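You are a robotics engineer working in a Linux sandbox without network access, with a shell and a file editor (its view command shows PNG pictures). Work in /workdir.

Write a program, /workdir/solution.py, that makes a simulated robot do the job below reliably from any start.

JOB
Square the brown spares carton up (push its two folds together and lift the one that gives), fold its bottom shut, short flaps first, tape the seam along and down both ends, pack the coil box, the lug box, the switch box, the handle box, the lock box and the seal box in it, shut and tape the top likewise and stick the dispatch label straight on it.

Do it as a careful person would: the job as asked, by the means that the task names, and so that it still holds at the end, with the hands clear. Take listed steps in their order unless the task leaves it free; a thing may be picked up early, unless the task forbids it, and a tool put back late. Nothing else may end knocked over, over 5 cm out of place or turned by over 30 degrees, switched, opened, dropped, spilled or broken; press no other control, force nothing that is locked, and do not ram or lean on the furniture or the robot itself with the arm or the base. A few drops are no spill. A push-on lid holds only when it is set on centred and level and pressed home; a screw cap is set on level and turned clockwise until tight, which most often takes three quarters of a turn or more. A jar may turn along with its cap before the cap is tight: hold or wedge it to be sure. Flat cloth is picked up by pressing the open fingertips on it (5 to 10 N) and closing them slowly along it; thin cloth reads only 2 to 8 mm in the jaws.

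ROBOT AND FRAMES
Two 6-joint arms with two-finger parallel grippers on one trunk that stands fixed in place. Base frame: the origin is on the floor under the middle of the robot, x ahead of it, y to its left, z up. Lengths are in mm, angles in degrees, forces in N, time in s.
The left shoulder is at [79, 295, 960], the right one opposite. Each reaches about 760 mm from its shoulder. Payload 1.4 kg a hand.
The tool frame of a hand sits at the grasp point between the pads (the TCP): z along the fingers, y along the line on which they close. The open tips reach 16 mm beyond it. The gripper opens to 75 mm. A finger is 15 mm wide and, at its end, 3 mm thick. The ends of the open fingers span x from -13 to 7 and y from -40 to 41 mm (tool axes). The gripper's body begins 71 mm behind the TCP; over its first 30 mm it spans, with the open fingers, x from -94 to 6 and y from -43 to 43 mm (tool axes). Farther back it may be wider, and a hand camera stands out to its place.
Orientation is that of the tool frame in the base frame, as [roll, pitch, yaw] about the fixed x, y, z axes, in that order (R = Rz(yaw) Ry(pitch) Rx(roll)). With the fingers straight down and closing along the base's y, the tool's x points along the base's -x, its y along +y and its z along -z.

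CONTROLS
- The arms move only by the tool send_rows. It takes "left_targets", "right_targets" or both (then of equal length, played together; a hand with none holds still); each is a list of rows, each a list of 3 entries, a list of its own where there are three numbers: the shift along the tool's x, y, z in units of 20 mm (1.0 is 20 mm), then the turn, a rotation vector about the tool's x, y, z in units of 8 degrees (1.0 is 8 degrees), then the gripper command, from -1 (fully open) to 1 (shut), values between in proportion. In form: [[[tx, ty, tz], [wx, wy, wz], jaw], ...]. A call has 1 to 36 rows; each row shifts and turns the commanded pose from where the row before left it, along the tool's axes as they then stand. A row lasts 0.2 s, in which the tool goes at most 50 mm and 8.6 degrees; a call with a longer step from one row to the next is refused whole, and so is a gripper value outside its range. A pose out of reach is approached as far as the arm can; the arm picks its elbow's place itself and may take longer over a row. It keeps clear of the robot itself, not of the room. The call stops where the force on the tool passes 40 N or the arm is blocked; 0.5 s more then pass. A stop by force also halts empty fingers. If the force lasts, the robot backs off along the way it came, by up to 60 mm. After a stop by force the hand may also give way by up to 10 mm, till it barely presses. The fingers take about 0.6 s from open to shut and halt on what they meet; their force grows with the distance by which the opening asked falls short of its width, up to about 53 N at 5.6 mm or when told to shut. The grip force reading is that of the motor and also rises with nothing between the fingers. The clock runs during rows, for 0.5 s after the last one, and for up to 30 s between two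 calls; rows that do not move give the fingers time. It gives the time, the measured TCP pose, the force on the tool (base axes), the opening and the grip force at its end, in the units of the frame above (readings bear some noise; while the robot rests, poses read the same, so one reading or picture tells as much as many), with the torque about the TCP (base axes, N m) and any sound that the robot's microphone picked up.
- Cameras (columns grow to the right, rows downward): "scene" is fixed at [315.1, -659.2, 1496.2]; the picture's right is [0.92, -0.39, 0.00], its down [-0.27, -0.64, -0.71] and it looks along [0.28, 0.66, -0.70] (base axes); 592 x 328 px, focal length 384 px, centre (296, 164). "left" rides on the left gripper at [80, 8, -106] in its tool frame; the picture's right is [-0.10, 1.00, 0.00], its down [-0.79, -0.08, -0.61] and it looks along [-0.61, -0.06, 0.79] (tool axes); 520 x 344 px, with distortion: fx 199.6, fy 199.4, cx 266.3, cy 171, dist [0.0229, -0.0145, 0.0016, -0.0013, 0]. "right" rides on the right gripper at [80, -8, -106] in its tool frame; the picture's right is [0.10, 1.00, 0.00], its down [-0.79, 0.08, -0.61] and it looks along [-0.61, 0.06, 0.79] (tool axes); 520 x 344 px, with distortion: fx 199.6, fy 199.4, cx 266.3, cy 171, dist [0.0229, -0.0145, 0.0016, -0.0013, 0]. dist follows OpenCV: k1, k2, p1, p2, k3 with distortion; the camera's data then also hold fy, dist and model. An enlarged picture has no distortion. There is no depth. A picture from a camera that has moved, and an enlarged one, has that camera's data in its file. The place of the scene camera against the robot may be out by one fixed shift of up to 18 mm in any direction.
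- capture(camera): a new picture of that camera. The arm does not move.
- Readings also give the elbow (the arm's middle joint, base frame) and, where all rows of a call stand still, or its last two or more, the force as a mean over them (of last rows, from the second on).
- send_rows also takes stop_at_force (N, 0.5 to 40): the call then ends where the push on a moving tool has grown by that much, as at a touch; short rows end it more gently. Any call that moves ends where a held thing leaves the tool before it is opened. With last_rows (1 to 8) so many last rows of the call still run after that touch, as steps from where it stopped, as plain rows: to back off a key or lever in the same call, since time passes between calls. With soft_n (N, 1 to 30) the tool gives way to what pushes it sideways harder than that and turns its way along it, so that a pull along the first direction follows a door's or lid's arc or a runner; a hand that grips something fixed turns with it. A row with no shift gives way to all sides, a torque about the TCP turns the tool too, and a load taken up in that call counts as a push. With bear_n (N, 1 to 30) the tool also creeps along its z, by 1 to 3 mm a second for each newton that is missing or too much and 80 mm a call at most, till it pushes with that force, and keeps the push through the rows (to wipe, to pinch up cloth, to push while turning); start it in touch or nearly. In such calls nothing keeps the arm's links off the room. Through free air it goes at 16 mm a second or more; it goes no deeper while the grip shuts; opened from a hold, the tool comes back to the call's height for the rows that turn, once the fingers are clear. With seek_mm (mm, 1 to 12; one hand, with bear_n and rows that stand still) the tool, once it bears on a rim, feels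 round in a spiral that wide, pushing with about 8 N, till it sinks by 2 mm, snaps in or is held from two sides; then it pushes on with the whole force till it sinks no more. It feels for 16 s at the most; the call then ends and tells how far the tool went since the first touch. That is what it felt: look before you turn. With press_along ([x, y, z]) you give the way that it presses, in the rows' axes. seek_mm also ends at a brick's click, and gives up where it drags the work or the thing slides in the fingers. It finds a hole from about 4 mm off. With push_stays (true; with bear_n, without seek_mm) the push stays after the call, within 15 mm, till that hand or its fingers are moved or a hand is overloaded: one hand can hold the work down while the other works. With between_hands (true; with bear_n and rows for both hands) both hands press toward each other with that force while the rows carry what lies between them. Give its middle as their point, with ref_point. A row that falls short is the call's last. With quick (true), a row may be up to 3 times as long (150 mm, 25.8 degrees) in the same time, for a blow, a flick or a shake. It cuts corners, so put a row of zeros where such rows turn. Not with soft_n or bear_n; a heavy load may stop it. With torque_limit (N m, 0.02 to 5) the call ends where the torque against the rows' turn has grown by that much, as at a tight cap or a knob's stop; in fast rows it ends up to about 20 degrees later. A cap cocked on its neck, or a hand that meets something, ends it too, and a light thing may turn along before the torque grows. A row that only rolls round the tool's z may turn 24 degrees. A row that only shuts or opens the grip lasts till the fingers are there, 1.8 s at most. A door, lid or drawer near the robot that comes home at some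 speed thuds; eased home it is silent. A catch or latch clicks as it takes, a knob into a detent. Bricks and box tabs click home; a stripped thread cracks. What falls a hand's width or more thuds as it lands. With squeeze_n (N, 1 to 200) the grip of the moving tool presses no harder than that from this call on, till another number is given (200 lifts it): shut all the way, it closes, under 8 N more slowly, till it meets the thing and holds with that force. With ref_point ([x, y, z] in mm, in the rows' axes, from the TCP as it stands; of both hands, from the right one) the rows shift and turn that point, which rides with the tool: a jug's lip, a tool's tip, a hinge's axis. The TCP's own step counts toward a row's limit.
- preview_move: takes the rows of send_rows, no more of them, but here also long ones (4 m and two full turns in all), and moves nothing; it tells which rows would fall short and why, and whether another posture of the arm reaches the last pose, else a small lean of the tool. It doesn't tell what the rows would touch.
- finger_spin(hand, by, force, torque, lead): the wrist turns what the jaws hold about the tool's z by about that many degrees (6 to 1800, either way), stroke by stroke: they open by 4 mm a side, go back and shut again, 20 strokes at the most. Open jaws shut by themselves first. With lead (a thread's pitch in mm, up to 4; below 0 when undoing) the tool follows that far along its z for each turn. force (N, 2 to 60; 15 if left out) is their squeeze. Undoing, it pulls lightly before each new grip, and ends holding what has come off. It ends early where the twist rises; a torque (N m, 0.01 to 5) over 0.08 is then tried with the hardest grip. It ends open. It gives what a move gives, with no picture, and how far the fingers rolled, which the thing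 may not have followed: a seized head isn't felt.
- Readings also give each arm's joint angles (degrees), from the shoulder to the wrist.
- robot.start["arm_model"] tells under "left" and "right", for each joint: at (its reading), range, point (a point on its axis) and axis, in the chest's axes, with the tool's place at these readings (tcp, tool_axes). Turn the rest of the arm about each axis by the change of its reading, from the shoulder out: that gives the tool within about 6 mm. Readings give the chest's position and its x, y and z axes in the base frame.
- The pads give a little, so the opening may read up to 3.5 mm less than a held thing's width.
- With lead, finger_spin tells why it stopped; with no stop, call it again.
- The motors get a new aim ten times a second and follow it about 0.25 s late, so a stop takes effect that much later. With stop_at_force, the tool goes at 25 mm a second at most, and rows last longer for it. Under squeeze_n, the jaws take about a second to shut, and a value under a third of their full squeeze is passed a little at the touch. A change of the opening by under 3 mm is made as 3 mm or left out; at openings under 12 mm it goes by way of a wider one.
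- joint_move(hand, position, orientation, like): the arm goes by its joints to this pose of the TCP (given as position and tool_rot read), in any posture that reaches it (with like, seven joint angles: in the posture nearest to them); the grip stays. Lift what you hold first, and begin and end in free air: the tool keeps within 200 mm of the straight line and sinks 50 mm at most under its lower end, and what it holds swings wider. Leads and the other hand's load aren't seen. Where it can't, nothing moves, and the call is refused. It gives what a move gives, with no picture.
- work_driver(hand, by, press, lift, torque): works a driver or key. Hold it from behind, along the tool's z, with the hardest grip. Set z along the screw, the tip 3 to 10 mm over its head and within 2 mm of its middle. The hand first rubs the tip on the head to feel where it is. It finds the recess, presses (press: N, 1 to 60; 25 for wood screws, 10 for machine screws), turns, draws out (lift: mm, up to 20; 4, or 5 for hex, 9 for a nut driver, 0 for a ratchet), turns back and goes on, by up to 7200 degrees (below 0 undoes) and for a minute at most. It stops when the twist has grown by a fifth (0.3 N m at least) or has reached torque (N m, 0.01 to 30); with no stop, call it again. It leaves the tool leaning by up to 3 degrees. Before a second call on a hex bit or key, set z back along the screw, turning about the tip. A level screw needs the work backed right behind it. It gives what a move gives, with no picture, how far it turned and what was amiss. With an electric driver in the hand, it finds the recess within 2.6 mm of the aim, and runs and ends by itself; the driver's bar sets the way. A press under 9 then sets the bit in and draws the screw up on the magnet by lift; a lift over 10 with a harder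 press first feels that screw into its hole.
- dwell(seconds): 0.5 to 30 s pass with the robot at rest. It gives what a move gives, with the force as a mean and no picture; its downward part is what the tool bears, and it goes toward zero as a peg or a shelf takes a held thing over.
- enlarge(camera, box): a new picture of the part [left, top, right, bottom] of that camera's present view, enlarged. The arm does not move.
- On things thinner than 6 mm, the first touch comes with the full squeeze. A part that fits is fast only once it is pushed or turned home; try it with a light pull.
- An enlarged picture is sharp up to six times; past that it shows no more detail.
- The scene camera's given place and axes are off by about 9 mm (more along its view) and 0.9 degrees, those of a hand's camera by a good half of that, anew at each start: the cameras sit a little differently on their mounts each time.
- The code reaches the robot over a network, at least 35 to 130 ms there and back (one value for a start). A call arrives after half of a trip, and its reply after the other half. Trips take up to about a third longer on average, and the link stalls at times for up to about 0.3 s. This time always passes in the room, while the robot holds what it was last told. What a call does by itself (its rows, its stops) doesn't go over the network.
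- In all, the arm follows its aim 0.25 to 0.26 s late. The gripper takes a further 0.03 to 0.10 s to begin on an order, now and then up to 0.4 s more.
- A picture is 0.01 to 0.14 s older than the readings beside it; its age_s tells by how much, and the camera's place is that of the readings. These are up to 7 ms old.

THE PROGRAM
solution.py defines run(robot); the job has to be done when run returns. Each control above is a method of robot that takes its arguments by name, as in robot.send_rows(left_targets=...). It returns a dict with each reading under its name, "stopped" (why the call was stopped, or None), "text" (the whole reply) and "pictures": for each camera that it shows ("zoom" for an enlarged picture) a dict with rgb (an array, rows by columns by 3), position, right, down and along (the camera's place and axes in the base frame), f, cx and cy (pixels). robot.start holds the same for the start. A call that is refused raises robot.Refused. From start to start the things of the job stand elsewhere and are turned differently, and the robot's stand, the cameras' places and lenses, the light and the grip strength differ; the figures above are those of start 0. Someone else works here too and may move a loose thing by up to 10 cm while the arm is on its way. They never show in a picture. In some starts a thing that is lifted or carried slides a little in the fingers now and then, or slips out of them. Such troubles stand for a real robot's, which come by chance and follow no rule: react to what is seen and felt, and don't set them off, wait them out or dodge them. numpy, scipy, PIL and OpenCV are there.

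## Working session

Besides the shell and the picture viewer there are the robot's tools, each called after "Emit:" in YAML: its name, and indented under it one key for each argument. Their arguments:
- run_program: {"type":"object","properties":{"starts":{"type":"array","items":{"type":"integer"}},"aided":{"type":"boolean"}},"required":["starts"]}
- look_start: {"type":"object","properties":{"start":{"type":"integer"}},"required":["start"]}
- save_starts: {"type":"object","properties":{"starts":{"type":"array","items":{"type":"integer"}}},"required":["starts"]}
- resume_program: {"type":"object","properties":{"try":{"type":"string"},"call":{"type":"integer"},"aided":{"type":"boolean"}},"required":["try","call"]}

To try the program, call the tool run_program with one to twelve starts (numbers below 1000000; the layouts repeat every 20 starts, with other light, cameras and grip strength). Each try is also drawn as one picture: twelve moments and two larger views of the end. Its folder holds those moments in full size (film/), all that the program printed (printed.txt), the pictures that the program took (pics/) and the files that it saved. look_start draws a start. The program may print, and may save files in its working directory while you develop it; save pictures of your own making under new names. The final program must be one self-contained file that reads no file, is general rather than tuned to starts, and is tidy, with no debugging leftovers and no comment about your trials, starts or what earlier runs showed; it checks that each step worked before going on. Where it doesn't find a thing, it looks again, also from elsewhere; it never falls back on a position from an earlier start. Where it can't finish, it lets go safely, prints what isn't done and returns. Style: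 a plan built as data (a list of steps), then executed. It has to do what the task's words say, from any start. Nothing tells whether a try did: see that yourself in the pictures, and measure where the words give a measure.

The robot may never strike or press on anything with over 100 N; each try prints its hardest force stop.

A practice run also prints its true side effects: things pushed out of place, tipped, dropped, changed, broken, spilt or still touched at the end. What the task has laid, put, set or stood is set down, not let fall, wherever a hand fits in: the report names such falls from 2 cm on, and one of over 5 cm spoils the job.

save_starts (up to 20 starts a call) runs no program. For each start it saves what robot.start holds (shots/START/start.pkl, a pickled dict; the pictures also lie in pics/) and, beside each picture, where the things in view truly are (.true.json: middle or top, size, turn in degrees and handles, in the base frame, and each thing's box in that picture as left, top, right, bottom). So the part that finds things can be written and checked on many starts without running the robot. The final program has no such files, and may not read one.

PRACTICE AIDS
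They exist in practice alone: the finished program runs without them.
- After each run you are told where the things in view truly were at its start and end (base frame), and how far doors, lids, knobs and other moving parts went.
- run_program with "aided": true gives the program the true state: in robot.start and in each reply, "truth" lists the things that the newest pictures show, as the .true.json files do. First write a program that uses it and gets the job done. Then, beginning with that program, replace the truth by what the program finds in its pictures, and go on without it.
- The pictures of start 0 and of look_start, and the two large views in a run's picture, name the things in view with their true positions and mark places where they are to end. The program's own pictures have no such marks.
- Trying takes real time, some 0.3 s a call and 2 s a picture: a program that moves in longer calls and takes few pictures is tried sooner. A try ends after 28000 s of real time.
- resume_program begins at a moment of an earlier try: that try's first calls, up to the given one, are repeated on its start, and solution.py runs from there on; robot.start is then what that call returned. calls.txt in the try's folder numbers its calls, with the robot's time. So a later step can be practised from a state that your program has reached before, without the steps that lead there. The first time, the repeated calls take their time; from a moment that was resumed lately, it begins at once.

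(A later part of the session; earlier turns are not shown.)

```bash
cd /workdir/dev; cat src/20_arm.py; cat b.py; cat sm
```

```text
# -------------------------------------------------------------------------------------------------------- arms

JOINT_LOW = vec(-148, -88, 20, -88, -88, -118)
JOINT_HIGH = vec(148, 118, 175, 88, 88, 118)
JOINT_AXES = (Z, Y, Y, Y, -X, Z)
JOINT_SHIFTS = (ZERO, 20 * X, 264 * Z, vec(-60, 0, 245), 74 * Z, ZERO)
STRAIGHT = atan(60, 245)    # the elbow's angle at full stretch
JOINT_GIVE = np.degrees(1 / vec(80, 80, 80, 10, 10, 10))    # degrees that a joint yields for each N m
FLEX = 0.055    # how far the links bend besides, as a share of that
LINK_WEIGHTS = ((1, 132 * Z, 14.4), (2, vec(-30, 0, 122), 9.6), (3, 59 * Z, 4.6), (5, 67 * Z, 9.8))
WRIST_TO_TCP = vec(44, 0, 166.3)
TIP = vec(-3, 0, 16)    # the middle of the fingers' ends, in the tool frame
OPEN = 75.0

# Balls (x, y, z, radius) that cover the links, the gripper's body with its camera, and one finger.
LINK_BALLS = {0: [(0, 0, 30, 55)], 1: [(0, 0, 90, 38), (0, 0, 170, 38), (0, 0, 264, 55)],
              2: [(-55, 0, 20, 46), (-60, 0, 90, 35), (-60, 0, 140, 34), (-60, 0, 190, 35), (-60, 0, 245, 45)],
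              3: [(0, 0, 74, 36), (-52, 0, 74, 29), (-82, 0, 74, 29), (-38, 0, 34, 32)]}
HAND_BALLS = [(-44, 0, -125, 33), (-78, 0, -116, 18), (8, 0, -120, 10), (32, 0, -117, 10), (56, 0, -115, 11),
              (83, 0, -112, 22)] + [(x, y, -86, 19) for x in (-10, -44, -78) for y in (-27, 0, 27)]
FINGER_BALLS = [(2, 1, 11, 5), (-9, 1, 11, 5), (-2, 2, -4, 8), (-15, 2, -8, 8), (-3, 1, -26, 9), (-25, 1, -27, 9),
                (-3, 2, -48, 10), (-40, 2, -44, 10), (-5, 6, -64, 12), (-60, 4, -57, 11), (-82, 6, -65, 12)]
FINGER_ENDS, LINKS = 12, 13    # so many of an arm's first balls cover the ends of its fingers, and of its last its links


def placed(frame, balls):
    """Local balls as they lie in a frame, or in each of an array of frames."""
    balls = np.asarray(balls, float)
    centres = frame.p[..., None, :] + balls[:, :3] @ np.swapaxes(frame.R, -1, -2)
    return np.concatenate([centres, np.broadcast_to(balls[:, 3:], centres.shape[:-1] + (1,))], axis=-1)


class Aim(NamedTuple):
    """Where a tool is truly to be, and the force and torque that it is to exert there."""
    pose: Pose
    force: np.ndarray = ZERO
    torque: np.ndarray = ZERO

    @staticmethod
    def at(point, R, force=ZERO, part=TIP):
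        """The aim that brings a part of the tool, by default its tip, to a point and pushes with it."""
        lever = R @ part
        return Aim(Pose(point - lever, R), force, np.cross(lever, force) / 1000)

    @staticmethod
    def against(point, R, direction, force=0.0, drag=ZERO):
        """The aim that touches a point with the edge of the tip that leads in a direction, and pushes that way."""
        return Aim.at(point, R, force * direction + drag, TIP + vec(9, 3, 0) * np.clip(direction @ R / 0.15, -1, 1))

    def relaxed(self):
        return Aim(self.pose)

    def shifted(self, shift):
        return self._replace(pose=self.pose.shifted(shift))

    def towards(self, other, share):
        return Aim(self.pose.towards(other.pose, share), self.force + (other.force - self.force) * share,
                   self.torque + (other.torque - self.torque) * share)


class Load(NamedTuple):
    """What a hand carries: balls that cover it, its weight and its centre of mass, in the tool frame."""
    balls: tuple = ()
    weight: float = 0.0
    centre: np.ndarray = ZERO
    box: object = None


class Arm:
    """Kinematics and state of one arm. Joint angles are the links' true ones unless they are called `motor`."""

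    def __init__(self, name):
        self.name = name
        self.side = 1 if name == 'left' else -1
        self.base = vec(60, 300 * self.side, 960)
        self.offset = np.zeros(6)    # true less motor angles, found by the calibration
        self.flex = FLEX
        self.shift = ZERO            # true less given place of the base
        self.mount = Pose()          # the camera in the tool frame
        self.trim = np.zeros(6)      # added to the command to make up for friction
        self.load = Load()
        self.gap = OPEN
        self.aim = self.command = self.reading = None

    def frames(self, q):
        frame, frames = Pose(self.base + self.shift), []
        for joint in range(6):
            frame = frame @ Pose(JOINT_SHIFTS[joint], spin(JOINT_AXES[joint], q[..., joint]))
            frames.append(frame)
        return frames

    def tool(self, q):
        return self.frames(q)[-1] @ Pose(WRIST_TO_TCP)

    def solve(self, pose):
        """Joint angles for a pose; out of reach, the elbow comes out beyond its range."""
        wrist = pose(-WRIST_TO_TCP) - self.base - self.shift
        yaw = atan(wrist[..., 1], wrist[..., 0])
        ahead, across = np.moveaxis(spin(Z, yaw)[..., :2], -1, 0)
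        x, z = pose.R[..., 0], pose.R[..., 2]
        pitch = wrap(atan(dot(z, ahead), z[..., 2]) - 150) + 150
        out, up = dot(wrist, ahead) - 20 - 74 * sin(pitch), wrist[..., 2] - 74 * cos(pitch)
        fore = norm(JOINT_SHIFTS[3])
        bend = np.degrees(np.arccos(np.clip((out ** 2 + up ** 2 - 264 ** 2 - fore ** 2) / (2 * 264 * fore), -1, 1)))
        shoulder = atan(out, up) - atan(fore * sin(bend), 264 + fore * cos(bend))
        elbow = bend + STRAIGHT
        level = ahead * cos(pitch)[..., None] - Z * sin(pitch)[..., None]
        return np.stack([yaw, shoulder, elbow, pitch - shoulder - elbow,
                         np.degrees(np.arcsin(np.clip(dot(z, across), -1, 1))),
                         atan(dot(x, np.cross(z, level)), dot(x, level))], axis=-1)

    @staticmethod
    def margin(q):
        """How far the joints are from the ends of their ranges; a nearly straight elbow counts by the reach left."""
        reach_left = 516 * (cos(3.1) - cos((q[..., 2] - STRAIGHT) / 2))
        return np.minimum(np.minimum(q - JOINT_LOW, JOINT_HIGH - q).min(axis=-1), 1.5 + 0.6 * reach_left)

    def shifted_in_reach(self, aim, shift):
        trials = (aim.shifted(share * shift) for share in (1, 0.6, 0.3))
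        return next((trial for trial in trials if self.margin(self.solve(trial.pose)) > -2), aim)

    def balls(self, q, gap=None, load=None):
        """Balls that cover the arm, its hand and its load."""
        gap = self.gap if gap is None else gap
        frames = self.frames(q)
        hand = [(x, side * (y + gap / 2), z, r) for x, y, z, r in FINGER_BALLS for side in (-1, 1)]
        hand += HAND_BALLS + list((load or self.load).balls)
        links = [placed(frames[link], balls) for link, balls in LINK_BALLS.items()]
        return np.concatenate([placed(frames[-1] @ Pose(WRIST_TO_TCP), hand)] + links, axis=-2)

    @staticmethod
    def elbow_room(balls):
        """How far the hand and its load are from the same arm's shoulder and upper arm."""
        return separation(balls[..., :-LINKS, :], balls[..., -LINKS:4 - LINKS, :])

    def efforts(self, q, force=ZERO, torque=ZERO):
        """The joint torques that bear the arm itself, and those that bear its load and exert a wrench."""
        frames = self.frames(q)
        tool = frames[-1] @ Pose(WRIST_TO_TCP)
        axes = np.array([frame.R @ axis for frame, axis in zip(frames, JOINT_AXES)])
        origins = np.array([frame.p for frame in frames])

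        def torques(point, push):
            return dot(axes, np.cross(point - origins, push)) / 1000

        own = sum(torques(frames[link](centre), weight * Z) * (np.arange(6) <= link)
                  for link, centre, weight in LINK_WEIGHTS)
        return own, torques(tool.p, force) + axes @ torque + torques(tool(self.load.centre), self.load.weight * Z)

    def true_joints(self, motor, force=ZERO, torque=ZERO):
        return motor + self.offset - self.flex * JOINT_GIVE * sum(self.efforts(motor, force, torque))

    def command_for(self, aim):
        """The pose to command so that the soft joints come to rest at an aim."""
        q = self.solve(aim.pose)
        own, extra = self.efforts(q, aim.force, aim.torque)
        motor = q - self.offset + JOINT_GIVE * (self.flex * (own + extra) + extra) + self.trim
        if self.margin(q) < -6:
            raise Trouble(f'a place is out of reach of the {self.name} hand')
        return self.tool(np.clip(motor, JOINT_LOW, JOINT_HIGH)).shifted(-self.shift)

    @property
    def motor(self):
        return self.solve(self.reading.shifted(self.shift))

    @property
    def q(self):
        return self.true_joints(self.motor, self.aim.force, self.aim.torque)

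    @property
    def pose(self):
        return self.tool(self.q)

    def is_at(self, aim):
        return (self.aim.pose.distance(aim.pose) < 1).all()


# ------------------------------------------------------------------------------------------------------ motion

ROW_LIMIT = vec(48, 8.3)    # length and angle of one row
ROWS_PER_CALL = 36


class Rig:
    """Moves the two arms."""

    def __init__(self, robot):
        self.robot = robot
        self.left, self.right = self.arms = Arm('left'), Arm('right')
        self.reply = None
        self.sounds = []
        self.losses = 0    # how often something has slipped out of a hand
        self.note(robot.start)
        for arm in self.arms:
            self.resume(arm)

    def note(self, reply):
        self.reply = reply
        if reply.get('heard'):
            self.sounds.append(str(reply['heard']))
        for arm in self.arms:
            turn = Rotation.from_euler('xyz', reply[f'{arm.name}_tool_rot'], degrees=True)
            arm.reading = Pose(vec(*reply[f'{arm.name}_position']), turn.as_matrix())

    @staticmethod
    def resume(arm):
        """Take up from where the arm is."""
        arm.command, arm.trim = arm.reading, np.zeros(6)
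        arm.aim = Aim(arm.tool(np.clip(arm.true_joints(arm.motor), JOINT_LOW, JOINT_HIGH)))

    def reset(self, arm):
        """Relax an arm where it is. Rows go from the robot's last command, which is not known after a fault."""
        self.resume(arm)
        pose = arm.command_for(arm.aim)
        turn = Rotation.from_matrix(pose.R).as_euler('xyz', degrees=True)
        with suppress(self.robot.Refused):
            self.note(self.robot.joint_move(hand=arm.name, position=pose.p.tolist(), orientation=turn.tolist(),
                                            like=self.reply[f'{arm.name}_joint angles']))
            arm.command = arm.reading if self.reply['stopped'] else pose

    def opening(self, arm):
        return self.reply[f'{arm.name}_finger_gap']

    def send(self, commands, **options):
        """Play equally long lists of commanded poses, one list for each arm that moves."""
        for first in range(0, max(map(len, commands.values())), ROWS_PER_CALL):
            targets = {}
            for arm, poses in commands.items():
                rows = targets[f'{arm.name}_targets'] = []
                for pose in poses[first:first + ROWS_PER_CALL]:
                    step, arm.command = arm.command.inverse() @ pose, pose
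                    rows.append([(step.p / 20).tolist(), (to_rotvec(step.R) / 8).tolist(), 1 - 2 * arm.gap / OPEN])
            self.note(self.robot.send_rows(**targets, **options))
            fault = self.reply['stopped'] or next((key for key in self.reply if 'out of reach' in key), None)
            if fault:
                self.losses += 'left the tool' in fault
                for arm in self.arms:
                    self.reset(arm)
                raise Trouble(fault)

    def move(self, paths, speed=30, **options):
        """Take each arm straight through its list of aims, in step with the other, at `speed` mm a row."""
        pace = vec(speed, min(speed / 3, 8))
        commands = {arm: [arm.command] for arm in paths}
        stations = {arm: [arm.aim] + list(path) for arm, path in paths.items()}
        for leg in range(max(map(len, paths.values()))):
            ends = {arm: (aims[min(leg, len(aims) - 1)], aims[min(leg + 1, len(aims) - 1)])
                    for arm, aims in stations.items()}
            rows = max(max(arm.command_for(a).distance(arm.command_for(b)) / pace) for arm, (a, b) in ends.items())
            for share in np.linspace(0, 1, int(rows) + 2)[1:]:
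                poses = {arm: arm.command_for(a.towards(b, share)) for arm, (a, b) in ends.items()}
                self.append_rows(commands, poses)
        for arm, aims in stations.items():
            arm.aim = aims[-1]
        self.send({arm: poses[1:] for arm, poses in commands.items()}, **options)

    @staticmethod
    def append_rows(commands, poses):
        """Extend the commands to the given poses in as many rows as the row limit calls for."""
        rows = int(max((commands[arm][-1].distance(pose) / ROW_LIMIT).max() for arm, pose in poses.items())) + 1
        for arm, pose in poses.items():
            last = commands[arm][-1]
            commands[arm] += [last.towards(pose, row / rows) for row in range(1, rows + 1)]

    def track(self, paths, speed, part=TIP, normal=ZERO, squeezing=False):
        """Move in contact, making up at each aim for the last one's error; gives the shifts that this took.

        What the arms yield along the normal of a surface, or to a thing squeezed between them, is left as it is.
        """
        shifts = np.zeros((len(paths), 3))
        for aims in zip(*paths.values()):
            self.move({arm: [arm.shifted_in_reach(aim, shift)] for arm, aim, shift in zip(paths, aims, shifts)}, speed)
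            wanted = np.array([aim.pose(part) for aim in aims])
            errors = wanted - [arm.pose(part) for arm in paths]
            if norm(errors).max() > 45:
                raise Trouble('something holds a hand back')
            normal = unit(wanted[0] - wanted[1]) if squeezing else normal
            yielded = (errors - squeezing * errors.mean(axis=0)) @ normal
            shifts = np.clip(shifts + 0.7 * (errors - np.outer(yielded, normal)), -20, 20)
        return shifts

    def settle(self, *arms):
        """In free air, make up for what friction has left between the hands and their aims."""
        for _ in range(3):
            off = [arm for arm in arms if (arm.pose.distance(arm.aim.pose) > (1.5, 1.0)).any()]
            if not off:
                return
            for arm in off:
                arm.trim = np.clip(arm.trim + 0.8 * (arm.solve(arm.aim.pose) - arm.q), -2, 2)
            self.move({arm: [arm.aim] for arm in off})

    def grip(self, arm, gap, squeeze=200):
        """Open or shut the jaws; gives the opening that they reach."""
        arm.gap = float(gap)
        self.send({arm: [arm.command] * 3}, squeeze_n=squeeze)
        return self.opening(arm)

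    def wait(self, seconds):
        self.note(self.robot.dwell(seconds=seconds))

    def other(self, arm):
        return self.right if arm is self.left else self.left

    def route(self, arm, goal, blocks):
        """Joint angles that lead to a goal clear of the blocks and of the other arm."""
        start, other = arm.solve(arm.aim.pose), self.other(arm).balls(self.other(arm).q)

        def room(q):
            balls = arm.balls(q)
            outreach = dot(arm.frames(q)[-1].p - arm.base, spin(Z, q[..., 0])[..., 0]) - 20
            return np.min([clearance(balls, blocks), separation(balls, other) - 25, arm.elbow_room(balls), outreach], axis=0)

        def sampled(corners):
            return np.concatenate([np.linspace(a, b, int(abs(b - a).max() / 3) + 2)[1:]
                                   for a, b in zip(corners, corners[1:])])

        def raised(q, share):
            return q + share * (vec(q[0], -25, 95, 60, 0, q[5]) - q)

        shares = sorted(itertools.product((0, 0.2, 0.45, 0.7, 1), repeat=2), key=sum)
        detours = [[raised(start, a), raised(goal, b)] for a, b in shares]
        scatter = np.random.default_rng(0).normal(0, 25, (60, 6))
        detours += [[np.clip(raised((start + goal) / 2, 0.5) + d, JOINT_LOW + 5, JOINT_HIGH - 5)] for d in scatter]
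        at_start, at_goal = room(start), room(goal)
        for wanted in (30, 12, 3):
            for detour in detours:
                path = sampled([start, *detour, goal])
                near_ends = np.minimum(at_start + 0.5 * abs(path - start).max(axis=1),
                                       at_goal + 0.5 * abs(path - goal).max(axis=1))
                if (room(path) >= np.minimum(wanted, near_ends - 4)).all():
                    return path
        raise Trouble(f'no free way for the {arm.name} arm')

    def swing(self, arm, goal, blocks, speed=45):
        """Go through free air to some joint angles."""
        if arm.margin(goal) < -1:
            raise Trouble(f'a place is out of reach of the {arm.name} hand')
        if abs(goal - arm.solve(arm.aim.pose)).max() < 0.1:
            return
        arm.trim = np.zeros(6)
        commands = {arm: [arm.command]}
        poses = [arm.command_for(Aim(arm.tool(q))) for q in self.route(arm, goal, blocks)]
        for pose, following in zip(poses, poses[1:]):
            if (commands[arm][-1].distance(following) > ROW_LIMIT * speed / 48).any():
                self.append_rows(commands, {arm: pose})
        self.append_rows(commands, {arm: poses[-1]})
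        arm.aim = Aim(arm.tool(goal))
        self.send({arm: commands[arm][1:] + poses[-1:]})


"b.py EXP [RUN:CALL[:STOP[:FROM]]]... : build a dev solution.py"
import sys,glob,base64,zlib
extra=''.join(a+'\n' for a in sys.argv if '=' in a); sys.argv=[a for a in sys.argv if '=' not in a]
src=''.join(open(f).read() for f in sorted(glob.glob('/workdir/dev/src/*.py')))
if sys.argv[1]=='final': out=''.join(l for l in src.splitlines(True) if not l.lstrip().startswith('log(')).rstrip()+'\n'
else:
    res={}
    import re
    for spec in sys.argv[2:]:   # RUN:CALL[:STOP[:FROM]]
        run,n,*more=spec.split(':'); d='/workdir/runs/'+run
        t=float(re.search(rf'CHECKPOINT {n} .*t (\S+)',open(d+'/log.txt').read())[1])
        res[t]=(int(n),base64.b64encode(zlib.compress(open(f'{d}/state{n}.pkl','rb').read())),*map(int,more))
    out="__name__='L';"+src+f'RESUME={res!r}\n'+open('/workdir/dev/tail.py').read()+open('/workdir/dev/why.py').read()+open(f'/workdir/dev/{sys.argv[1]}.py').read()+extra
compile(out,'s','exec'); open('/workdir/solution.py','w').write(out)
import subprocess
r=subprocess.run([sys.executable,'-c','''
import runpy,pickle,os
os.chdir('/tmp')
class R:
    start=pickle.load(open('/workdir/shots/0/start.pkl','rb')); Refused=KeyError
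    def __getattr__(s,k):
        def f(**kw): print('smoke ok',k,flush=True); os._exit(0)
        return f
runpy.run_path('/workdir/solution.py')['run'](R()); print(open('log.txt').read()[-600:])
'''],capture_output=True,text=True); print((r.stdout+r.stderr)[-700:].strip())
#!/bin/bash
# only the unusual lines of a run's logs
n=$(ls /workdir/runs | tail -1 | cut -c1-3); for r in ${@:-$n}; do for d in /workdir/runs/${r}*; do echo "# $(basename $d)"; awk '/^==/{h=$0; if($0~/AGAIN/){print h; h=""}; next} /EXC|NOT OK|NO WAY|FAILED|FINISHED|Error|MOVED|off|File|!!/{ if($0~/!!/ && $0~/^[^{]*\{.heard.: .(snap|rip|, )*.\}$/) next; if(h!="")print h; h=""; if($0~/NOT OK/)print s; print} /seen/{s=$0}' $d/log.txt | cut -c1-${W:-190} | tail -${N:-25}; done; done
```

```bash
cd /workdir/dev; cat src/60_carton.py
```

```text
# ------------------------------------------------------------------------------------------ erecting the carton

ACROSS = -90.0      # the carton's yaw for most of the work
CREASE_TIME = 12    # seconds for which a crease is held to make it set
SPRING_BACK = 0.6   # the share of its fold that a crease keeps then
# Where the hands reach the carton best at each stage, and how far its middle has to be from the table's edge.
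STATIONS = {'opening': (Carton(390, -230, ACROSS), 75),
            'turning': (Carton(400, -145, ACROSS, 90), 95),
            'packing': (Carton(385, -65, ACROSS, 90, False, 90), 85),
            'taping': (Carton(428, -140, -34, 90, False, 90, 90, 90, 90, 90), 85)}


def see_carton(job, guesses=(), **steps):
    """Look at the carton from rest and fit its place and the named angles: near the guesses, or else farther afield."""
    job.rest()
    afield = list(itertools.product(range(-80, 81, 40), range(-80, 81, 40), (-25, 0, 25)))
    for margin, shifts in ((70, [ZERO]), (220, afield)):
        evidence = Evidence(job.look(job.carton, margin), 'carton', 'table pale dark')
        fits = [evidence.fit([guess.moved_to(guess.x + x, guess.y + y, guess.yaw + turn) for x, y, turn in shifts],
                             rounds=3, x=12, y=12, yaw=4, **steps) for guess in (job.carton, *guesses)]
        carton = evidence.fit(fits, x=12, y=12, yaw=4, **steps)
        if evidence.support(carton) > 0.8 and carton.is_near(job.carton, margin - 20, 180):
            job.things['carton'] = carton
            return carton
    raise Trouble('the carton is not in view')


def see_carried(job, guesses=()):
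    """Look at the carton after it has been carried; while it is empty, it may have swung round between the fingertips."""
    onward = job.carton.tipped()
    swung = [onward.tipped().tipped()] + [onward] * onward.lying
    return see_carton(job, [*guesses, *swung * (job.carton.is_rigid and not job.packed)])


def suitability(job, station, near):
    """How much room there is for a station's work, boxes aside, where a thing stands; far below 0 if there is none."""
    place, trial = STATIONS[station][0].moved_to(near.x, near.y, near.yaw), copy(job)
    fixtures = {'gun': job.gun_place, **{name: job.things[name] for name in ('feeder', 'label', 'card')}}
    trial.things, trial.held_gun, shapes, ways = {**fixtures, 'carton': place}, HeldGun(Pose()), [place], []
    if station == 'opening':
        shapes += [place.bent(90), place.bent(145), slid(job.carton, place, 0.5), slid(job.carton, place, 0.8)]
        ways = [([way for way in opening_ways(trial, 0) if way.arm is arm], ['carton']) for arm in job.arms]
    if station == 'taping':
        ways = [(peeling_ways(trial, fixtures['label']), ['feeder', 'label']), ([rubbing_way(trial, 0)], ['carton'])]
        ways += [(rolling_ways(trial, stretch), ['carton', 'gun']) for stretch in STRETCHES.values()]
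    room = min(fixture.room([shape.hull for shape in shapes]) for fixture in fixtures.values())
    return min([1, 0.5 + room / 50 - 9 * (room < 4)] + [2 * trial.merit(*each) for each in ways])


def choose_station(job, station):
    """The place on the table nearest to the best one that is still suitable if it is missed a little."""
    wanted, inset = STATIONS[station]
    spots = [(max(wanted.x + x, job.edge + inset), wanted.y + y) for x in range(0, -75, -10) for y in range(-70, 50, 10)]
    best, best_worth = None, -np.inf
    for detour, x, y in sorted({(norm(vec(x - wanted.x, y - wanted.y)) / 100, x, y) for x, y in spots}):
        if 1 - detour > best_worth:
            worth = min(suitability(job, station, Thing(x + miss, y - miss, wanted.yaw)) for miss in (-8, 8)) - detour
            if worth > best_worth:
                best, best_worth = wanted.moved_to(x, y, wanted.yaw), worth
    return best


def is_at_station(job, station, length, angle):
    carton, place = job.carton, job.stations[station]
    return carton.is_near(place, 8, 3) or carton.is_near(place, length, angle) and suitability(job, station, carton) > -5


def slid(carton, goal, share):
    """The flat carton on its way to a goal: it comes away from the things behind it before it goes sideways."""
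    y = carton.y + share * min(share, 1) * (goal.y - carton.y)
    return replace(carton.towards(goal, share), y=y, yaw=carton.towards(goal, min(share, 1)).yaw)


def slide_ways(job, goal, share):
    """Ways to draw the flat carton a share of the way to a goal with a fingertip of each hand."""
    feet = [slid(job.carton, goal, each).foot for each in np.linspace(0, share, 5)]
    for arm, along, near, lean in itertools.product(job.arms, (60, 90, 115, 140), (40, -20, -55, -95), (0, 10, 25, 40, 55)):
        spot = vec(-arm.side * along - 25, near, 2 * BOARD)
        if min(foot(spot)[0] for foot in feet) < job.edge + 15:
            continue
        R = feet[0].R.T @ fingers(bearing(arm, feet[0](spot)), lean)
        drag = (feet[-1](spot) - feet[0](spot)) / (norm(feet[-1](spot) - feet[0](spot)) + 5)
        touch, end = (Aim.against(foot(spot), foot.R @ R, -Z, 7) for foot in (feet[0], feet[-1]))
        stroke = [Aim.against(foot(spot), foot.R @ R, -Z, 7, 5.5 * drag) for foot in feet]
        aims = [touch.relaxed().shifted(50 * Z), touch.relaxed(), touch, *stroke, end, end.relaxed(),
                end.relaxed().shifted(50 * Z)]
        yield Way(arm, aims, cost=lean / 150 + abs(abs(spot[0]) - 120) / 150)


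def slide_flat(job):
    """The fingers go a little farther than the carton is to go, since it creeps back under them."""
    carton, goal = see_carton(job), job.stations['opening']
    creep = min(25 / (carton.foot.distance(goal.foot) @ (1, 2) + 1), 0.6)
    beyond = replace(goal, yaw=goal.yaw + (0.8 if job.attempt else 0.3) * np.clip(wrap(goal.yaw - carton.yaw), -8, 8))
    pairs = (job.choose_pair(slide_ways(job, beyond, share), ['carton']) for share in (1 + creep, 1, 0.6))
    pair = needed(next(filter(None, pairs), None), 'slide the carton')
    job.begin(*pair)
    job.follow(pair, 1, speed=14)
    job.things['carton'] = slid(carton, goal, 0.9)


def flat_in_place(job):
    see_carton(job)
    return is_at_station(job, 'opening', 25, 6 + job.attempt)


def wedge_ways(job, pushes):
    """Ways for the left fingertips to lie on the table against the left fold and meet some pushes there."""
    carton, inward = job.carton, job.carton.foot.R[:, 0]
    crease = carton.foot((-WIDTH / 2 * cos(carton.corner) - LENGTH / 2 - 2, 0, 2))
    for toe in (0, 12, 25):
        R = fingers(carton.yaw + toe, 45, 90)
        aims = [Aim.at(crease - 20 * inward + 35 * Z, R), Aim.at(crease - 15 * inward, R), Aim.at(crease, R, -1 * Z)]
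        yield Way(job.left, aims + [Aim.at(crease, R, push * inward - (3 + push / 4) * Z) for push in pushes], cost=toe / 100)


def opening_ways(job, force):
    """Ways to hold the left fold while the right one is pushed towards it and lifted.

    The push only opens the carton if it meets the lower layer on the left and the upper one on the right,
    so the right fingers lean back a little.
    """
    carton, along = job.carton, job.carton.foot.R[:, 0]
    stages = [(2, 10), (9, 12), (9, force), (14, 20), (20, 12), (40, 7), (60, 5), (80, 4), (98, 4)]    # angle, push
    if carton.corner > 9:
        stages = [(carton.corner, 1)] + [stage for stage in stages if stage[0] > carton.corner + 5]
    yield from wedge_ways(job, [push for _, push in stages])
    pivot = carton.foot((LENGTH / 2 - WIDTH / 2 * cos(carton.corner)) * X)
    tips = [pivot + (WIDTH * cos(angle) + 5 + 6 * sin(angle)) * along + max(0.85 * WIDTH * sin(angle) - 3, 1) * Z
            for angle, _ in stages]
    for lean in (0, 10, 20):
        R = spin(along, lean) @ fingers(carton.yaw + 180, -4, -90)
        part = TIP + 9 * min(lean, 1) * X
        aims = [Aim.at(tips[0] + shift, R, part=part) for shift in (20 * along + 35 * Z, 20 * along, ZERO)]
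        aims += [Aim.at(tip, R, -push * along, part) for tip, (_, push) in zip(tips, stages)]
        yield Way(job.right, aims, cost=lean / 100)


def open_up(job):
    if job.attempt and job.carton.corner < 9 and not flat_in_place(job):
        slide_flat(job)
        see_carton(job)
    pair = needed(job.choose_pair(opening_ways(job, min(25 + 3 * job.attempt, 32)), ['carton']), 'reach both folds')
    job.begin(*pair)
    job.follow(pair, 1, speed=9)
    job.rig.wait(CREASE_TIME)
    left, right = (way.aims for way in pair)
    aside = right[-3].relaxed().shifted(60 * job.carton.foot.R[:, 0])
    job.rig.move({job.right: [right[-2], right[-3].relaxed(), aside], job.left: [left[2], left[2], left[0]]}, 12)
    job.things['carton'] = job.carton.bent(60)


def opened(job):
    return see_carton(job, [job.carton.bent(corner) for corner in (2, 20, 40, 80)], corner=8).corner > 38


def bending_ways(job, angles):
    """Ways to lay the side of the right fingers on the raised fold and lead the walls through some angles."""
    carton, along = job.carton, job.carton.foot.R[:, 0]
    pivot = carton.foot((LENGTH / 2 - WIDTH / 2 * cos(carton.corner) + 2, 0, BOARD + 2))
    folds = [pivot + WIDTH * (cos(angle) * along + sin(angle) * Z) for angle in angles]
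    pushes = np.interp(angles, (50, 90, 115, 140), (4, 1.5, 0, -1.5))
    for toe in (0, 15, 30):
        R, side = fingers(carton.yaw + toe, 38, 90), vec(-5, 9, -6)
        aims = [Aim.at(fold, R, -5 * Z - push * along, side) for fold, push in zip(folds, pushes)]
        first, last = aims[0].relaxed(), aims[-1].relaxed()
        yield Way(job.right, [first.shifted(25 * (along + Z)), first, *aims[:-1], last, last.shifted(30 * (along + Z))],
                  cost=toe / 100)


def overbend(job):
    """Lean the walls past upright, so that they spring back square; while they are low, the left hand backs the carton up."""
    carton = job.carton
    job.rest()
    angles = [*np.linspace(carton.corner, 92, 3), 115, job.wall_bend, 115, 90]
    scenes = [carton.bent(angle).blocks() for angle in angles[:1] * 2 + angles + angles[-1:]]
    way = needed(job.choose(bending_ways(job, angles), ['carton'], scenes), 'reach the top of the carton')
    raising = job.right.balls(way.joints()[:5], way.gap)
    wedges = [each for each in wedge_ways(job, [2]) if apart(job.left.balls(each.joints()[-1], each.gap), raising) > 0]
    wedge = job.choose(wedges, ['carton']) if carton.corner < 75 else None
    if wedge:
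        job.begin(wedge)
        job.follow([wedge], 1)
    job.begin(way)
    job.follow([way], 1, 5, speed=9)
    job.things['carton'] = carton.bent(90)
    if wedge:
        job.follow([wedge], 0, 1)
        job.rest(job.left)
    job.follow([way], 5, 7, speed=9)
    job.rig.wait(CREASE_TIME)
    job.follow([way], 7, speed=9)


def square(job):
    short = 90 - see_carton(job, corner=6).corner
    job.wall_bend = min(job.wall_bend + short, 152)
    return abs(short) < 4


# ---------------------------------------------------------------------------------- turning and folding the carton

def carry_ways(job, poses, hold):
    """Ways to squeeze the carton between the edges of two fingertips, either side of `hold`, and take it through poses."""
    lifts = [ZERO] + [job.carton_weight / 2 * Z] * (len(poses) - 2) + [ZERO]
    squeeze = 11 if job.carton.is_rigid else 5
    for arm, phase, lean, flip in itertools.product(job.arms, range(0, 360, 4), (20, 28, 33, 38, 46, 55), (0, 180)):
        own, spot = spin(X, phase) @ spin(Y, arm.side * lean) @ spin(Z, 90 + flip), hold - arm.side * (LENGTH / 2 + BOARD) * X
        aims = [Aim.against(pose(spot), pose.R @ own, arm.side * pose.R[:, 0], squeeze, lift) for pose, lift in zip(poses, lifts)]
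        first, last = aims[0].relaxed(), aims[-1].relaxed()
        before, after = (-arm.side * pose.R[:, 0] for pose in (poses[0], poses[-1]))
        yield Way(arm, [first.shifted(25 * before), first, *aims, last, last.shifted(25 * after)], cost=abs(38 - lean) / 100)


def carry(job, end, settle=0):
    """Carry the carton just above the table till its middle has the pose `end`.

    It does the last `settle` degrees of a tilt by itself as it is set down. For a tilt it is held at its centre
    of mass, and otherwise higher up, so that it hangs level.
    """
    carton = job.carton
    start, turned = carton.middle, end @ Pose(R=spin(X, settle))
    aloft = [start.towards(turned, share) for share in np.linspace(0, 1, 6)]
    lows = [min(block.corners()[:, 2].min() for block in carton.blocks(pose)) for pose in aloft]
    aloft = [pose.shifted((TABLE + 18 - low) * Z) for pose, low in zip(aloft, lows)]
    scenes = [carton.blocks(pose) for pose in [start] * 3 + aloft + [end] * 3]
    ways = carry_ways(job, [start, *aloft, turned], carton.centre_of_mass if settle else 20 * start.R[2])
    pair = needed(job.choose_pair(ways, ['carton'], scenes), 'take the carton by its ends')
    job.begin(*pair)
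    job.follow(pair, 1, 3, speed=10)
    shifts = job.rig.track({way.arm: way.aims[3:-3] for way in pair}, 10, squeezing=True) * (1, 1, 0)
    job.rig.move({way.arm: [way.arm.shifted_in_reach(aim, shift) for aim in way.aims[-3:]]
                  for way, shift in zip(pair, shifts)}, 10)


def tip_over(job):
    """Turn the side that faces the robot up."""
    goal = at_station(job, 'turning').tipped()
    carry(job, goal.middle @ Pose(R=spin(X, 180 * goal.lying)), settle=12)
    job.things['carton'] = goal


def bottom_up(job):
    return not see_carton(job, [job.carton.tipped()]).lying


def top_in_front(job):
    return see_carried(job).lower == 90


def top_up(job):
    return top_in_front(job) and not job.carton.lying


def at_station(job, station):
    place = job.stations[station]
    return job.carton.moved_to(place.x, place.y, place.yaw)


def lift_over(job, station):
    goal = at_station(job, station)
    carry(job, goal.middle)
    job.things['carton'] = goal


def arrived(job, station):
    see_carried(job, [at_station(job, other) for other in STATIONS])
    return is_at_station(job, station, 20, 7)


class Push(NamedTuple):
    """A fingertip's push on a flap: the flap's angle, the distance from its crease, and the force."""
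    angle: float
    reach: float
    force: np.ndarray


def turning_pushes(carton, name, angle, torque):
    """Pushes that fold a flap over. They lag behind its turn, so as not to drive the fingertip down to the crease."""
    angles = np.linspace(getattr(carton, name), angle, 6)
    reaches, lags = np.interp(angles, (30, 90), (63, 55)), np.interp(angles, (30, 90), (20, 0))
    forces = 1000 * torque / reaches * (angles > angles[0]) * (0.6 if angles[0] > 30 else 1)
    return [Push(each, reach, force * carton.flap(name, each - lag).R[:, 1])
            for each, reach, lag, force in zip(angles, reaches, lags, forces)]


def fold_ways(job, arm, name, pushes):
    """Ways for a fingertip to give a flap some pushes."""
    upright = job.carton.flap(name, 0).R
    flaps = [job.carton.flap(name, push.angle) for push in pushes]
    for toe, lean, roll, straighten in itertools.product(range(-75, 76, 25), (25, 38, 50, 62), range(-90, 91, 45), (0, 28)):
        start, aims = fingers(atan(upright[1, 1], upright[0, 1]) + toe, lean, roll), []
        for flap, push in zip(flaps, pushes):
            R = spin(upright[:, 0], -straighten * (push.angle / pushes[-1].angle) ** 3) @ start
            aims.append(Aim.against(flap((0, -BOARD / 2, push.reach)), R, flap.R[:, 1], drag=push.force))
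        yield Way(arm, [aims[0].shifted(-25 * flaps[0].R[:, 1])] + aims, cost=abs(toe) / 300 + abs(lean - 50) / 200, note=name)


def fold(job, **pushes):
    """Give two opposite flaps their pushes, and hold the last ones till the creases have set."""
    carton, rig = job.carton, job.rig
    scenes = [replace(carton, **{name: push.angle for name, push in zip(pushes, stage)}).blocks()
              for stage in zip(*pushes.values())]
    ways = [way for name in pushes
            for way in fold_ways(job, job.left if name in ('left', 'back') else job.right, name, pushes[name])]
    pair = needed(job.choose_pair(ways, ['carton'], scenes[:1] + scenes), 'reach the flaps')
    job.begin(*pair)
    rig.track({way.arm: way.aims[1:] + way.aims[-1:] for way in pair}, 7)
    rig.wait(CREASE_TIME)
    paths = {}
    for arm, aims, _, _, name in pair:
        angle = pushes[name][-1].angle
        wanted, felt = (atan(*carton.flap(name, 0).local(pose(TIP))[1:]) for pose in (aims[-1].pose, arm.pose))
        job.update_carton(**{name: SPRING_BACK * (angle + felt - wanted)})
        back = [aim.relaxed() for aim, push in zip(aims[1:], pushes[name]) if angle / 2 < push.angle < angle][::-1]
        paths[arm] = back + [back[-1].shifted(-45 * back[-1].pose.R[:, 2])]
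    rig.move(paths, 9)


def fold_short(job):
    job.update_carton(**dict.fromkeys(('left', 'right'), min(job.carton.left, job.carton.right, 70)))
    fold(job, **{name: turning_pushes(job.carton, name, 146, 0.27) for name in ('left', 'right')})


def short_folded(job):
    """Whether the short flaps lie low enough not to catch the long ones, which is felt better than seen."""
    led_through = min(job.carton.left, job.carton.right) > 83 - 2 * job.attempt
    log('   felt',job.carton.left,job.carton.right)
    carton = see_carton(job, [replace(job.carton, left=10), replace(job.carton, right=10)], left=20, right=20)
    return led_through and min(carton.left, carton.right) > 45


def fold_long(job):
    """Fold one flap while a fingertip low on the other backs the carton up; then hold it down and fold the other."""
    if job.attempt and max(job.carton.front, job.carton.back) < 25:
        job.update_carton(left=50, right=50)
        fold_short(job)
        see_carton(job)
    job.update_carton(left=88, right=88, front=min(job.carton.front, 55), back=min(job.carton.back, 55))
    first, second = ('back', 'front') if job.carton.back > job.carton.front + 15 else ('front', 'back')
    leading, following = (turning_pushes(job.carton, name, 90, 0.42) for name in (first, second))
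    waiting = [Push(following[0].angle, np.interp(push.angle, (50, 90), (42, 63)), -0.8 * push.force * (1, 1, 0))
               for push in leading]
    holding = [leading[-1]._replace(force=-13 * Z - 0.7 * push.force * (1, 1, 0)) for push in following]
    fold(job, **{first: leading + holding, second: waiting + following})


def long_folded(job):
    guesses = [replace(job.carton, front=front, back=back) for front, back in ((5, 54), (54, 5), (5, 5))]
    carton = see_carton(job, guesses, front=16, back=16)
    return min(carton.front, carton.back) > 42
```

```bash
cd /workdir/dev; cat L.py; cat go.py; cat why.py; N=14 ./sm 092_start116
```

```text
import glob,pickle,json,sys,os,time
exec(compile(''.join(open(f).read() for f in sorted(glob.glob('/workdir/dev/src/*.py'))),'src','exec'))
np.set_printoptions(precision=1,suppress=True,linewidth=170)
def I(v): return '('+','.join('%d'%round(x) for x in v)+')'
def loadviews(run): return pickle.load(open(glob.glob(f'/workdir/runs/{run}'+('' if '_' in run else '_*'))[0]+'/views.pkl','rb'))
def mont(ims,cols,sc=1,out='/workdir/pics/m.png'):
    ims=[cv2.resize(i,None,fx=sc,fy=sc,interpolation=cv2.INTER_AREA if sc<1 else cv2.INTER_CUBIC) for i in ims]; ims=[i if i.ndim==3 else np.dstack([i]*3) for i in ims]
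    H=max(i.shape[0] for i in ims);W=max(i.shape[1] for i in ims); M=np.zeros(((len(ims)+cols-1)//cols*H,cols*W,3),np.uint8)
    for k,i in enumerate(ims): M[k//cols*H:k//cols*H+i.shape[0],k%cols*W:k%cols*W+i.shape[1]]=i
    cv2.imwrite(out,M[:,:,::-1])
EDG=[(a,b) for a in range(8) for b in range(a) if bin(a^b).count('1')==1]
def draw(v,blocks,k=1,col=(255,0,0),im=None):
    im=cv2.resize(v.rgb,None,fx=k,fy=k,interpolation=cv2.INTER_CUBIC) if im is None else im
    for b in blocks:
        if (v.pose.local(b.corners())[:,2]<10).any(): continue
        P=(((v.project(b.corners())+.5)*k-.5)*16).round().astype(int)
        for i,j in EDG: cv2.line(im,tuple(map(int,P[i])),tuple(map(int,P[j])),col,1,cv2.LINE_AA,4)
    return im
def tblock(t): return Block(Pose(vec(*t['centre']),spin(Z,t['yaw'])),vec(*t['size'])/2)
log=print
exec(open('/workdir/dev/why.py').read()); WHY=1
def state(run,n):
    "a job from a checkpoint whose arms go where they are told"
    j,T=pickle.load(open(glob.glob(f'/workdir/runs/{run}'+('' if '_' in run else '_*'))[0]+f'/state{n}.pkl','rb')); j.T=T; ideal(j); return j
def ideal(j):
    def send(commands,**k):
        for a,p in commands.items(): a.command=a.reading=p[-1]
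    j.rig.send=send; j.rig.wait=lambda s:0
    globals().update(see_carton=lambda job,*a,**k:(job.rest(),job.carton)[1], locate_box=lambda job,n:job.things[n])
def calls(run,a,b):
    for n,k,r,T in pickle.load(open(glob.glob(f'/workdir/runs/{run}'+('' if '_' in run else '_*'))[0]+'/log.pkl','rb')):
        if a<=n<=b and k in('send_rows','dwell'): print(n,r['t'],*[h[0]+I(r[h+'_position'])+I(r[h+'_ft_force']) for h in('left','right')],T.get('carton',{}).get('centre'),r.get('heard',''))
def ideal_gun(j):
    def grasp(job,way): job.begin(way); job.rig.move({job.right:way.aims[1:2]}); job.rig.grip(job.right,0); del job.things['gun']; job.right.load=gun_load(way.note[0].inverse()); job.rig.move({job.right:way.aims[:1]})
    globals().update(locate_gun=lambda job:job.things['gun'],pick_gun=grasp); j.rig.opening=lambda a:25
def dry(j,a,b=None):
    ideal_gun(j); globals().update(see_held_gun=lambda job:0)
    for k,s in list(enumerate(PLAN))[a:b]:
        if WHY: print(k,s.name)
        j.rest(); carry_out(j,s)
def ideal_boxes(j):
    op={}
    def grip(a,gap,squeeze=200):
        a.gap=gap; w=gap
        if squeeze==BOX_SQUEEZE:
            b=min((j.things[n] for n in BOXES if n in j.things),key=lambda b:norm(b.middle.p-a.aim.pose.p)); w=b.size[int(abs(a.aim.pose.R[:,1]@b.foot.R[:,1])>.7)]
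        elif gap==0: w=25
        op[a]=w; return w
    j.rig.grip=grip; j.rig.opening=lambda a:op.get(a,25)
    j.cameras.take=lambda *a,**k:None; globals().update(box_evidence=lambda *a:type('E',(),{'support':lambda s,b:1})(),log=lambda *a:print(*a) if WHY else 0)
def dry(j,a,b=None):
    ideal_gun(j); ideal_boxes(j); globals().update(see_held_gun=lambda job:0)
    for k,s in list(enumerate(PLAN))[a:b]:
        j.k=k
        if WHY: print(k,s.name)
        j.rest(); carry_out(j,s)
def perfect():
    Rig.track=lambda s,paths,speed,*a,**k:(s.move(paths,speed),np.zeros((len(paths),3)))[1]; Rig.settle=lambda s,*a:0
    Arm.q=property(lambda a:a.solve(a.aim.pose))
import __main__ as _L; sys.modules['L']=_L
def flaps(run,a,b):
    for n,k,r,T in alllog(run):
        if a<=n<=b and k in('send_rows','dwell'):
            s=' '.join('%s=%.1f'%(''.join(w[0] for w in k.split()[:2]),t['now']) for k,t in sorted(T.items()) if 'now' in t and abs(t['now'])>=1 and k not in('back wall','right wall'))
            c=T.get('carton'); print(n,*[h[0]+I(r[h+'_position'])+I(r[h+'_ft_force']) for h in('left','right')],s,(I(c['centre']),round(c['yaw']),round(c['tilt'])) if c else '')
def replies(run): return {n:(r,T) for n,k,r,T in alllog(run)}
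def plan_view(j,extra=(),pts=(),k=.8):
    im=np.full((int(650*k),int(1100*k),3),255,np.uint8); P=lambda p:np.int32(np.stack([(400-p[...,1])*k,(850-p[...,0])*k],-1))
    cv2.line(im,tuple(map(int,P(vec(j.edge,400)))),tuple(map(int,P(vec(j.edge,-700)))),(0,0,0))
    for t,c in [(t,(0,0,0)) for t in j.things.values()]+list(extra):
        for b in t.blocks(): cv2.polylines(im,[cv2.convexHull(P(b.corners()))],True,c,1)
    for p in pts: cv2.circle(im,tuple(map(int,P(p))),3,(255,0,255),-1)
    return im

def loadviews(run,a=0,b=9999):
    V=[]
    for f in sorted(glob.glob(f'/workdir/runs/{run}/v*.pkl')):
        if f[-8:-4].isdigit() and (int(f[-8:-4])<a or V and V[-1].n>=b): continue
        W,T,j=pickle.load(open(f,'rb')); V+=[v for v in W if a<=v.n<=b]
    for v in V: v.rgb=cv2.imdecode(v.rgb,1); v.free=cv2.imdecode(v.free,0)>0; v.balance({getattr(k,'name',0):g for k,g in j.cameras.gains.items()}.get(getattr(v.arm,'name',0),1))
    return V,T,j
def roller(run):
    "true roller axis in the true carton's frame, by call"
    C=None; out={}
    for n,k,r,T in alllog(run):
        if 'carton' in T: C=T['carton']
        if k=='send_rows' and 'blue tape gun' in T and C and T['blue tape gun'].get('handles'):
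            g=T['blue tape gun']; yaw=-35+wrap(C['yaw']+35,180); R=spin(Z,yaw); c=vec(*C['centre']); c=c+76.75*R[:,1]*(1 if c[2]>830 else -1)
            F=Pose(c,R); m=F.local(vec(*g['centre'])); d=unit(F.local(vec(*g['handles'][0]))-m); a=atan(-17.5,-93.4)-atan(-50.5,141.5); u=unit(np.cross(Y,d))
            out[n]=(m+150.2*(cos(a)*d+sin(a)*u),r['right_ft_force'])
    return out
def steps(run):
    import re
    return [(int(a),b,int(c)) for a,b,c in re.findall(r'== (\d+) (.*) #(\d+)',open(f'/workdir/runs/{run}/log.txt').read())]
def alllog(run): return [e for f in sorted(glob.glob(f'/workdir/runs/{run}/l*.pkl')) for e in pickle.load(open(f,'rb'))]
def gunlog(run,a,b):
    for n,k,r,T in alllog(run):
        if a<=n<=b and k=='send_rows':
            g=T.get('blue tape gun'); P=Pose(vec(*r['right_position']),Rotation.from_euler('xyz',r['right_tool_rot'],degrees=True).as_matrix())
            print(n,r['t'],I(r['right_position']),I(r['right_ft_force']),r['right_finger_gap'],r['right_finger_force'],(I(g['centre']),I(P.local(vec(*g['centre']))),g['yaw'],g['tilt']) if g else '',r.get('heard') or '')
def boxlog(run,name,a,b,h='left'):
    for n,k,r,T in alllog(run):
        if a<=n<=b and k=='send_rows':
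            g=T.get(name+' box'); P=Pose(vec(*r[h+'_position']),Rotation.from_euler('xyz',r[h+'_tool_rot'],degrees=True).as_matrix())
            print(n,r['t'],I(r[h+'_position']),I(r[h+'_ft_force']),r[h+'_finger_gap'],r[h+'_finger_force'],(I(g['centre']),I(P.local(vec(*g['centre']))),g['yaw'],g['tilt']) if g else '',r.get('heard') or '')
STOP=99
FROM=None
TRIES=9
def print(*a): log('   PRINT',*a)
def _logged(f,tag):
    def g(job,*a):
        t=time.process_time()
        if tag=='act': flush(job); log('==',job.step,PLAN[job.step].name,'AGAIN %d'%job.attempt if job.attempt else '','#%d'%job.rig.robot.n)
        try: r=f(job,*a)
        except Exception as e: log('   EXC',tag,repr(e)[:150],'#%d'%job.rig.robot.n,[f.name for f in traceback.extract_tb(e.__traceback__) if len(f.name)>1]); raise
        if tag=='done' and 'carton' in job.things: report(job)
        if tag=='done' and not r: log('   NOT OK')
        return r
    return g
def experiment(job):
    job.step=getattr(job,'step',0) if FROM is None else FROM; t0=time.time()
    while job.step<min(STOP,len(PLAN)):
        s=PLAN[job.step]
        if not perform(job,s._replace(act=_logged(s.act,'act'),done=_logged(s.done,'done'),tries=min(TRIES,s.tries))): _print('FAILED',job.step,s.name); log('FAILED'); return
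        job.step+=1; checkpoint(job)
    log('FINISHED real %d s'%(time.time()-t0))
def why(j,w,touching=(),scenes=None):
    a=w.arm; q=w.joints(); B=a.balls(q,w.gap); b=a.balls(q,w.gap,Load())[:,FINGER_ENDS:]; m=np.minimum(q-JOINT_LOW,JOINT_HIGH-q); o=j.rig.other(a)
    near=min([(clearance(B,t.blocks()).min(),n) for n,t in j.things.items() if n not in touching]+[(99,'')])
    own=[clearance(x,s) for x,s in zip(b,scenes)] if scenes is not None else clearance(b,[k for n in touching for k in j.things[n].blocks()]) if touching else []
    return f'{a.name[0]} {w.note if type(w.note) is tuple and not isinstance(w.note[0],Pose) else ""} cost{w.cost:.2f} margin{I(m.min(1))} q{m.min(0).argmin()+1} {near[1]}={near[0]:.0f} table={clearance(b,[j.table]).min():.0f} own{I(own)} sep={separation(B,o.balls(o.q)).min():.0f}'
def _why(f):
    def g(j,ways,touching=(),scenes=None,**k):
        ways=list(ways); r=f(j,ways,touching,scenes,**k)
        if r is None and touching and ways:
            for a in j.arms:
                ws=[w for w in ways if w.arm is a]
                if ws: log('   NO WAY',why(j,max(ws,key=lambda w:j.rate(w,touching,scenes)),touching,scenes))
        elif r is not None and WHY:
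            for w in ([r] if isinstance(r,Way) else r): log('   way',why(j,w,touching,scenes))
        return r
    return g
WHY=0
Job.choose=_why(Job.choose); Job.choose_pair=_why(Job.choose_pair)
# 092_start116
   NOT OK
== 13 tape the right end of the bottom AGAIN 2 #351
   NO WAY l  cost0.38 margin(40,48,57,57,57,57) q4 =99 table=212 own(121,86,46,46,46,46) sep=230
   NO WAY r (-8, 0) cost0.15 margin(10,11,11,11,11,4) q3 =99 table=233 own(129,110,108,134,134,153) sep=431
   EXC act Trouble('there is no way to tape the right end') #351 ['tape', 'needed']
   seen (426,-144,-37) corner 92  (90,90,90,90) | true bb=90 fb=90 ft=1 lb=91 lw=90 rb=91 c(382,-201,866) -36 90
   NOT OK
== 13 tape the right end of the bottom AGAIN 3 #360
   NO WAY l  cost0.38 margin(40,48,57,57,57,57) q4 =99 table=212 own(121,86,46,46,46,46) sep=230
   NO WAY r (-8, 0) cost0.15 margin(10,11,11,11,11,4) q3 =99 table=233 own(129,110,108,134,134,153) sep=431
   EXC act Trouble('there is no way to tape the right end') #360 ['tape', 'needed']
   seen (426,-144,-37) corner 92  (90,90,90,90) | true bb=90 fb=90 ft=1 lb=91 lw=90 rb=91 c(382,-201,866) -36 90
   NOT OK
FAILED
```

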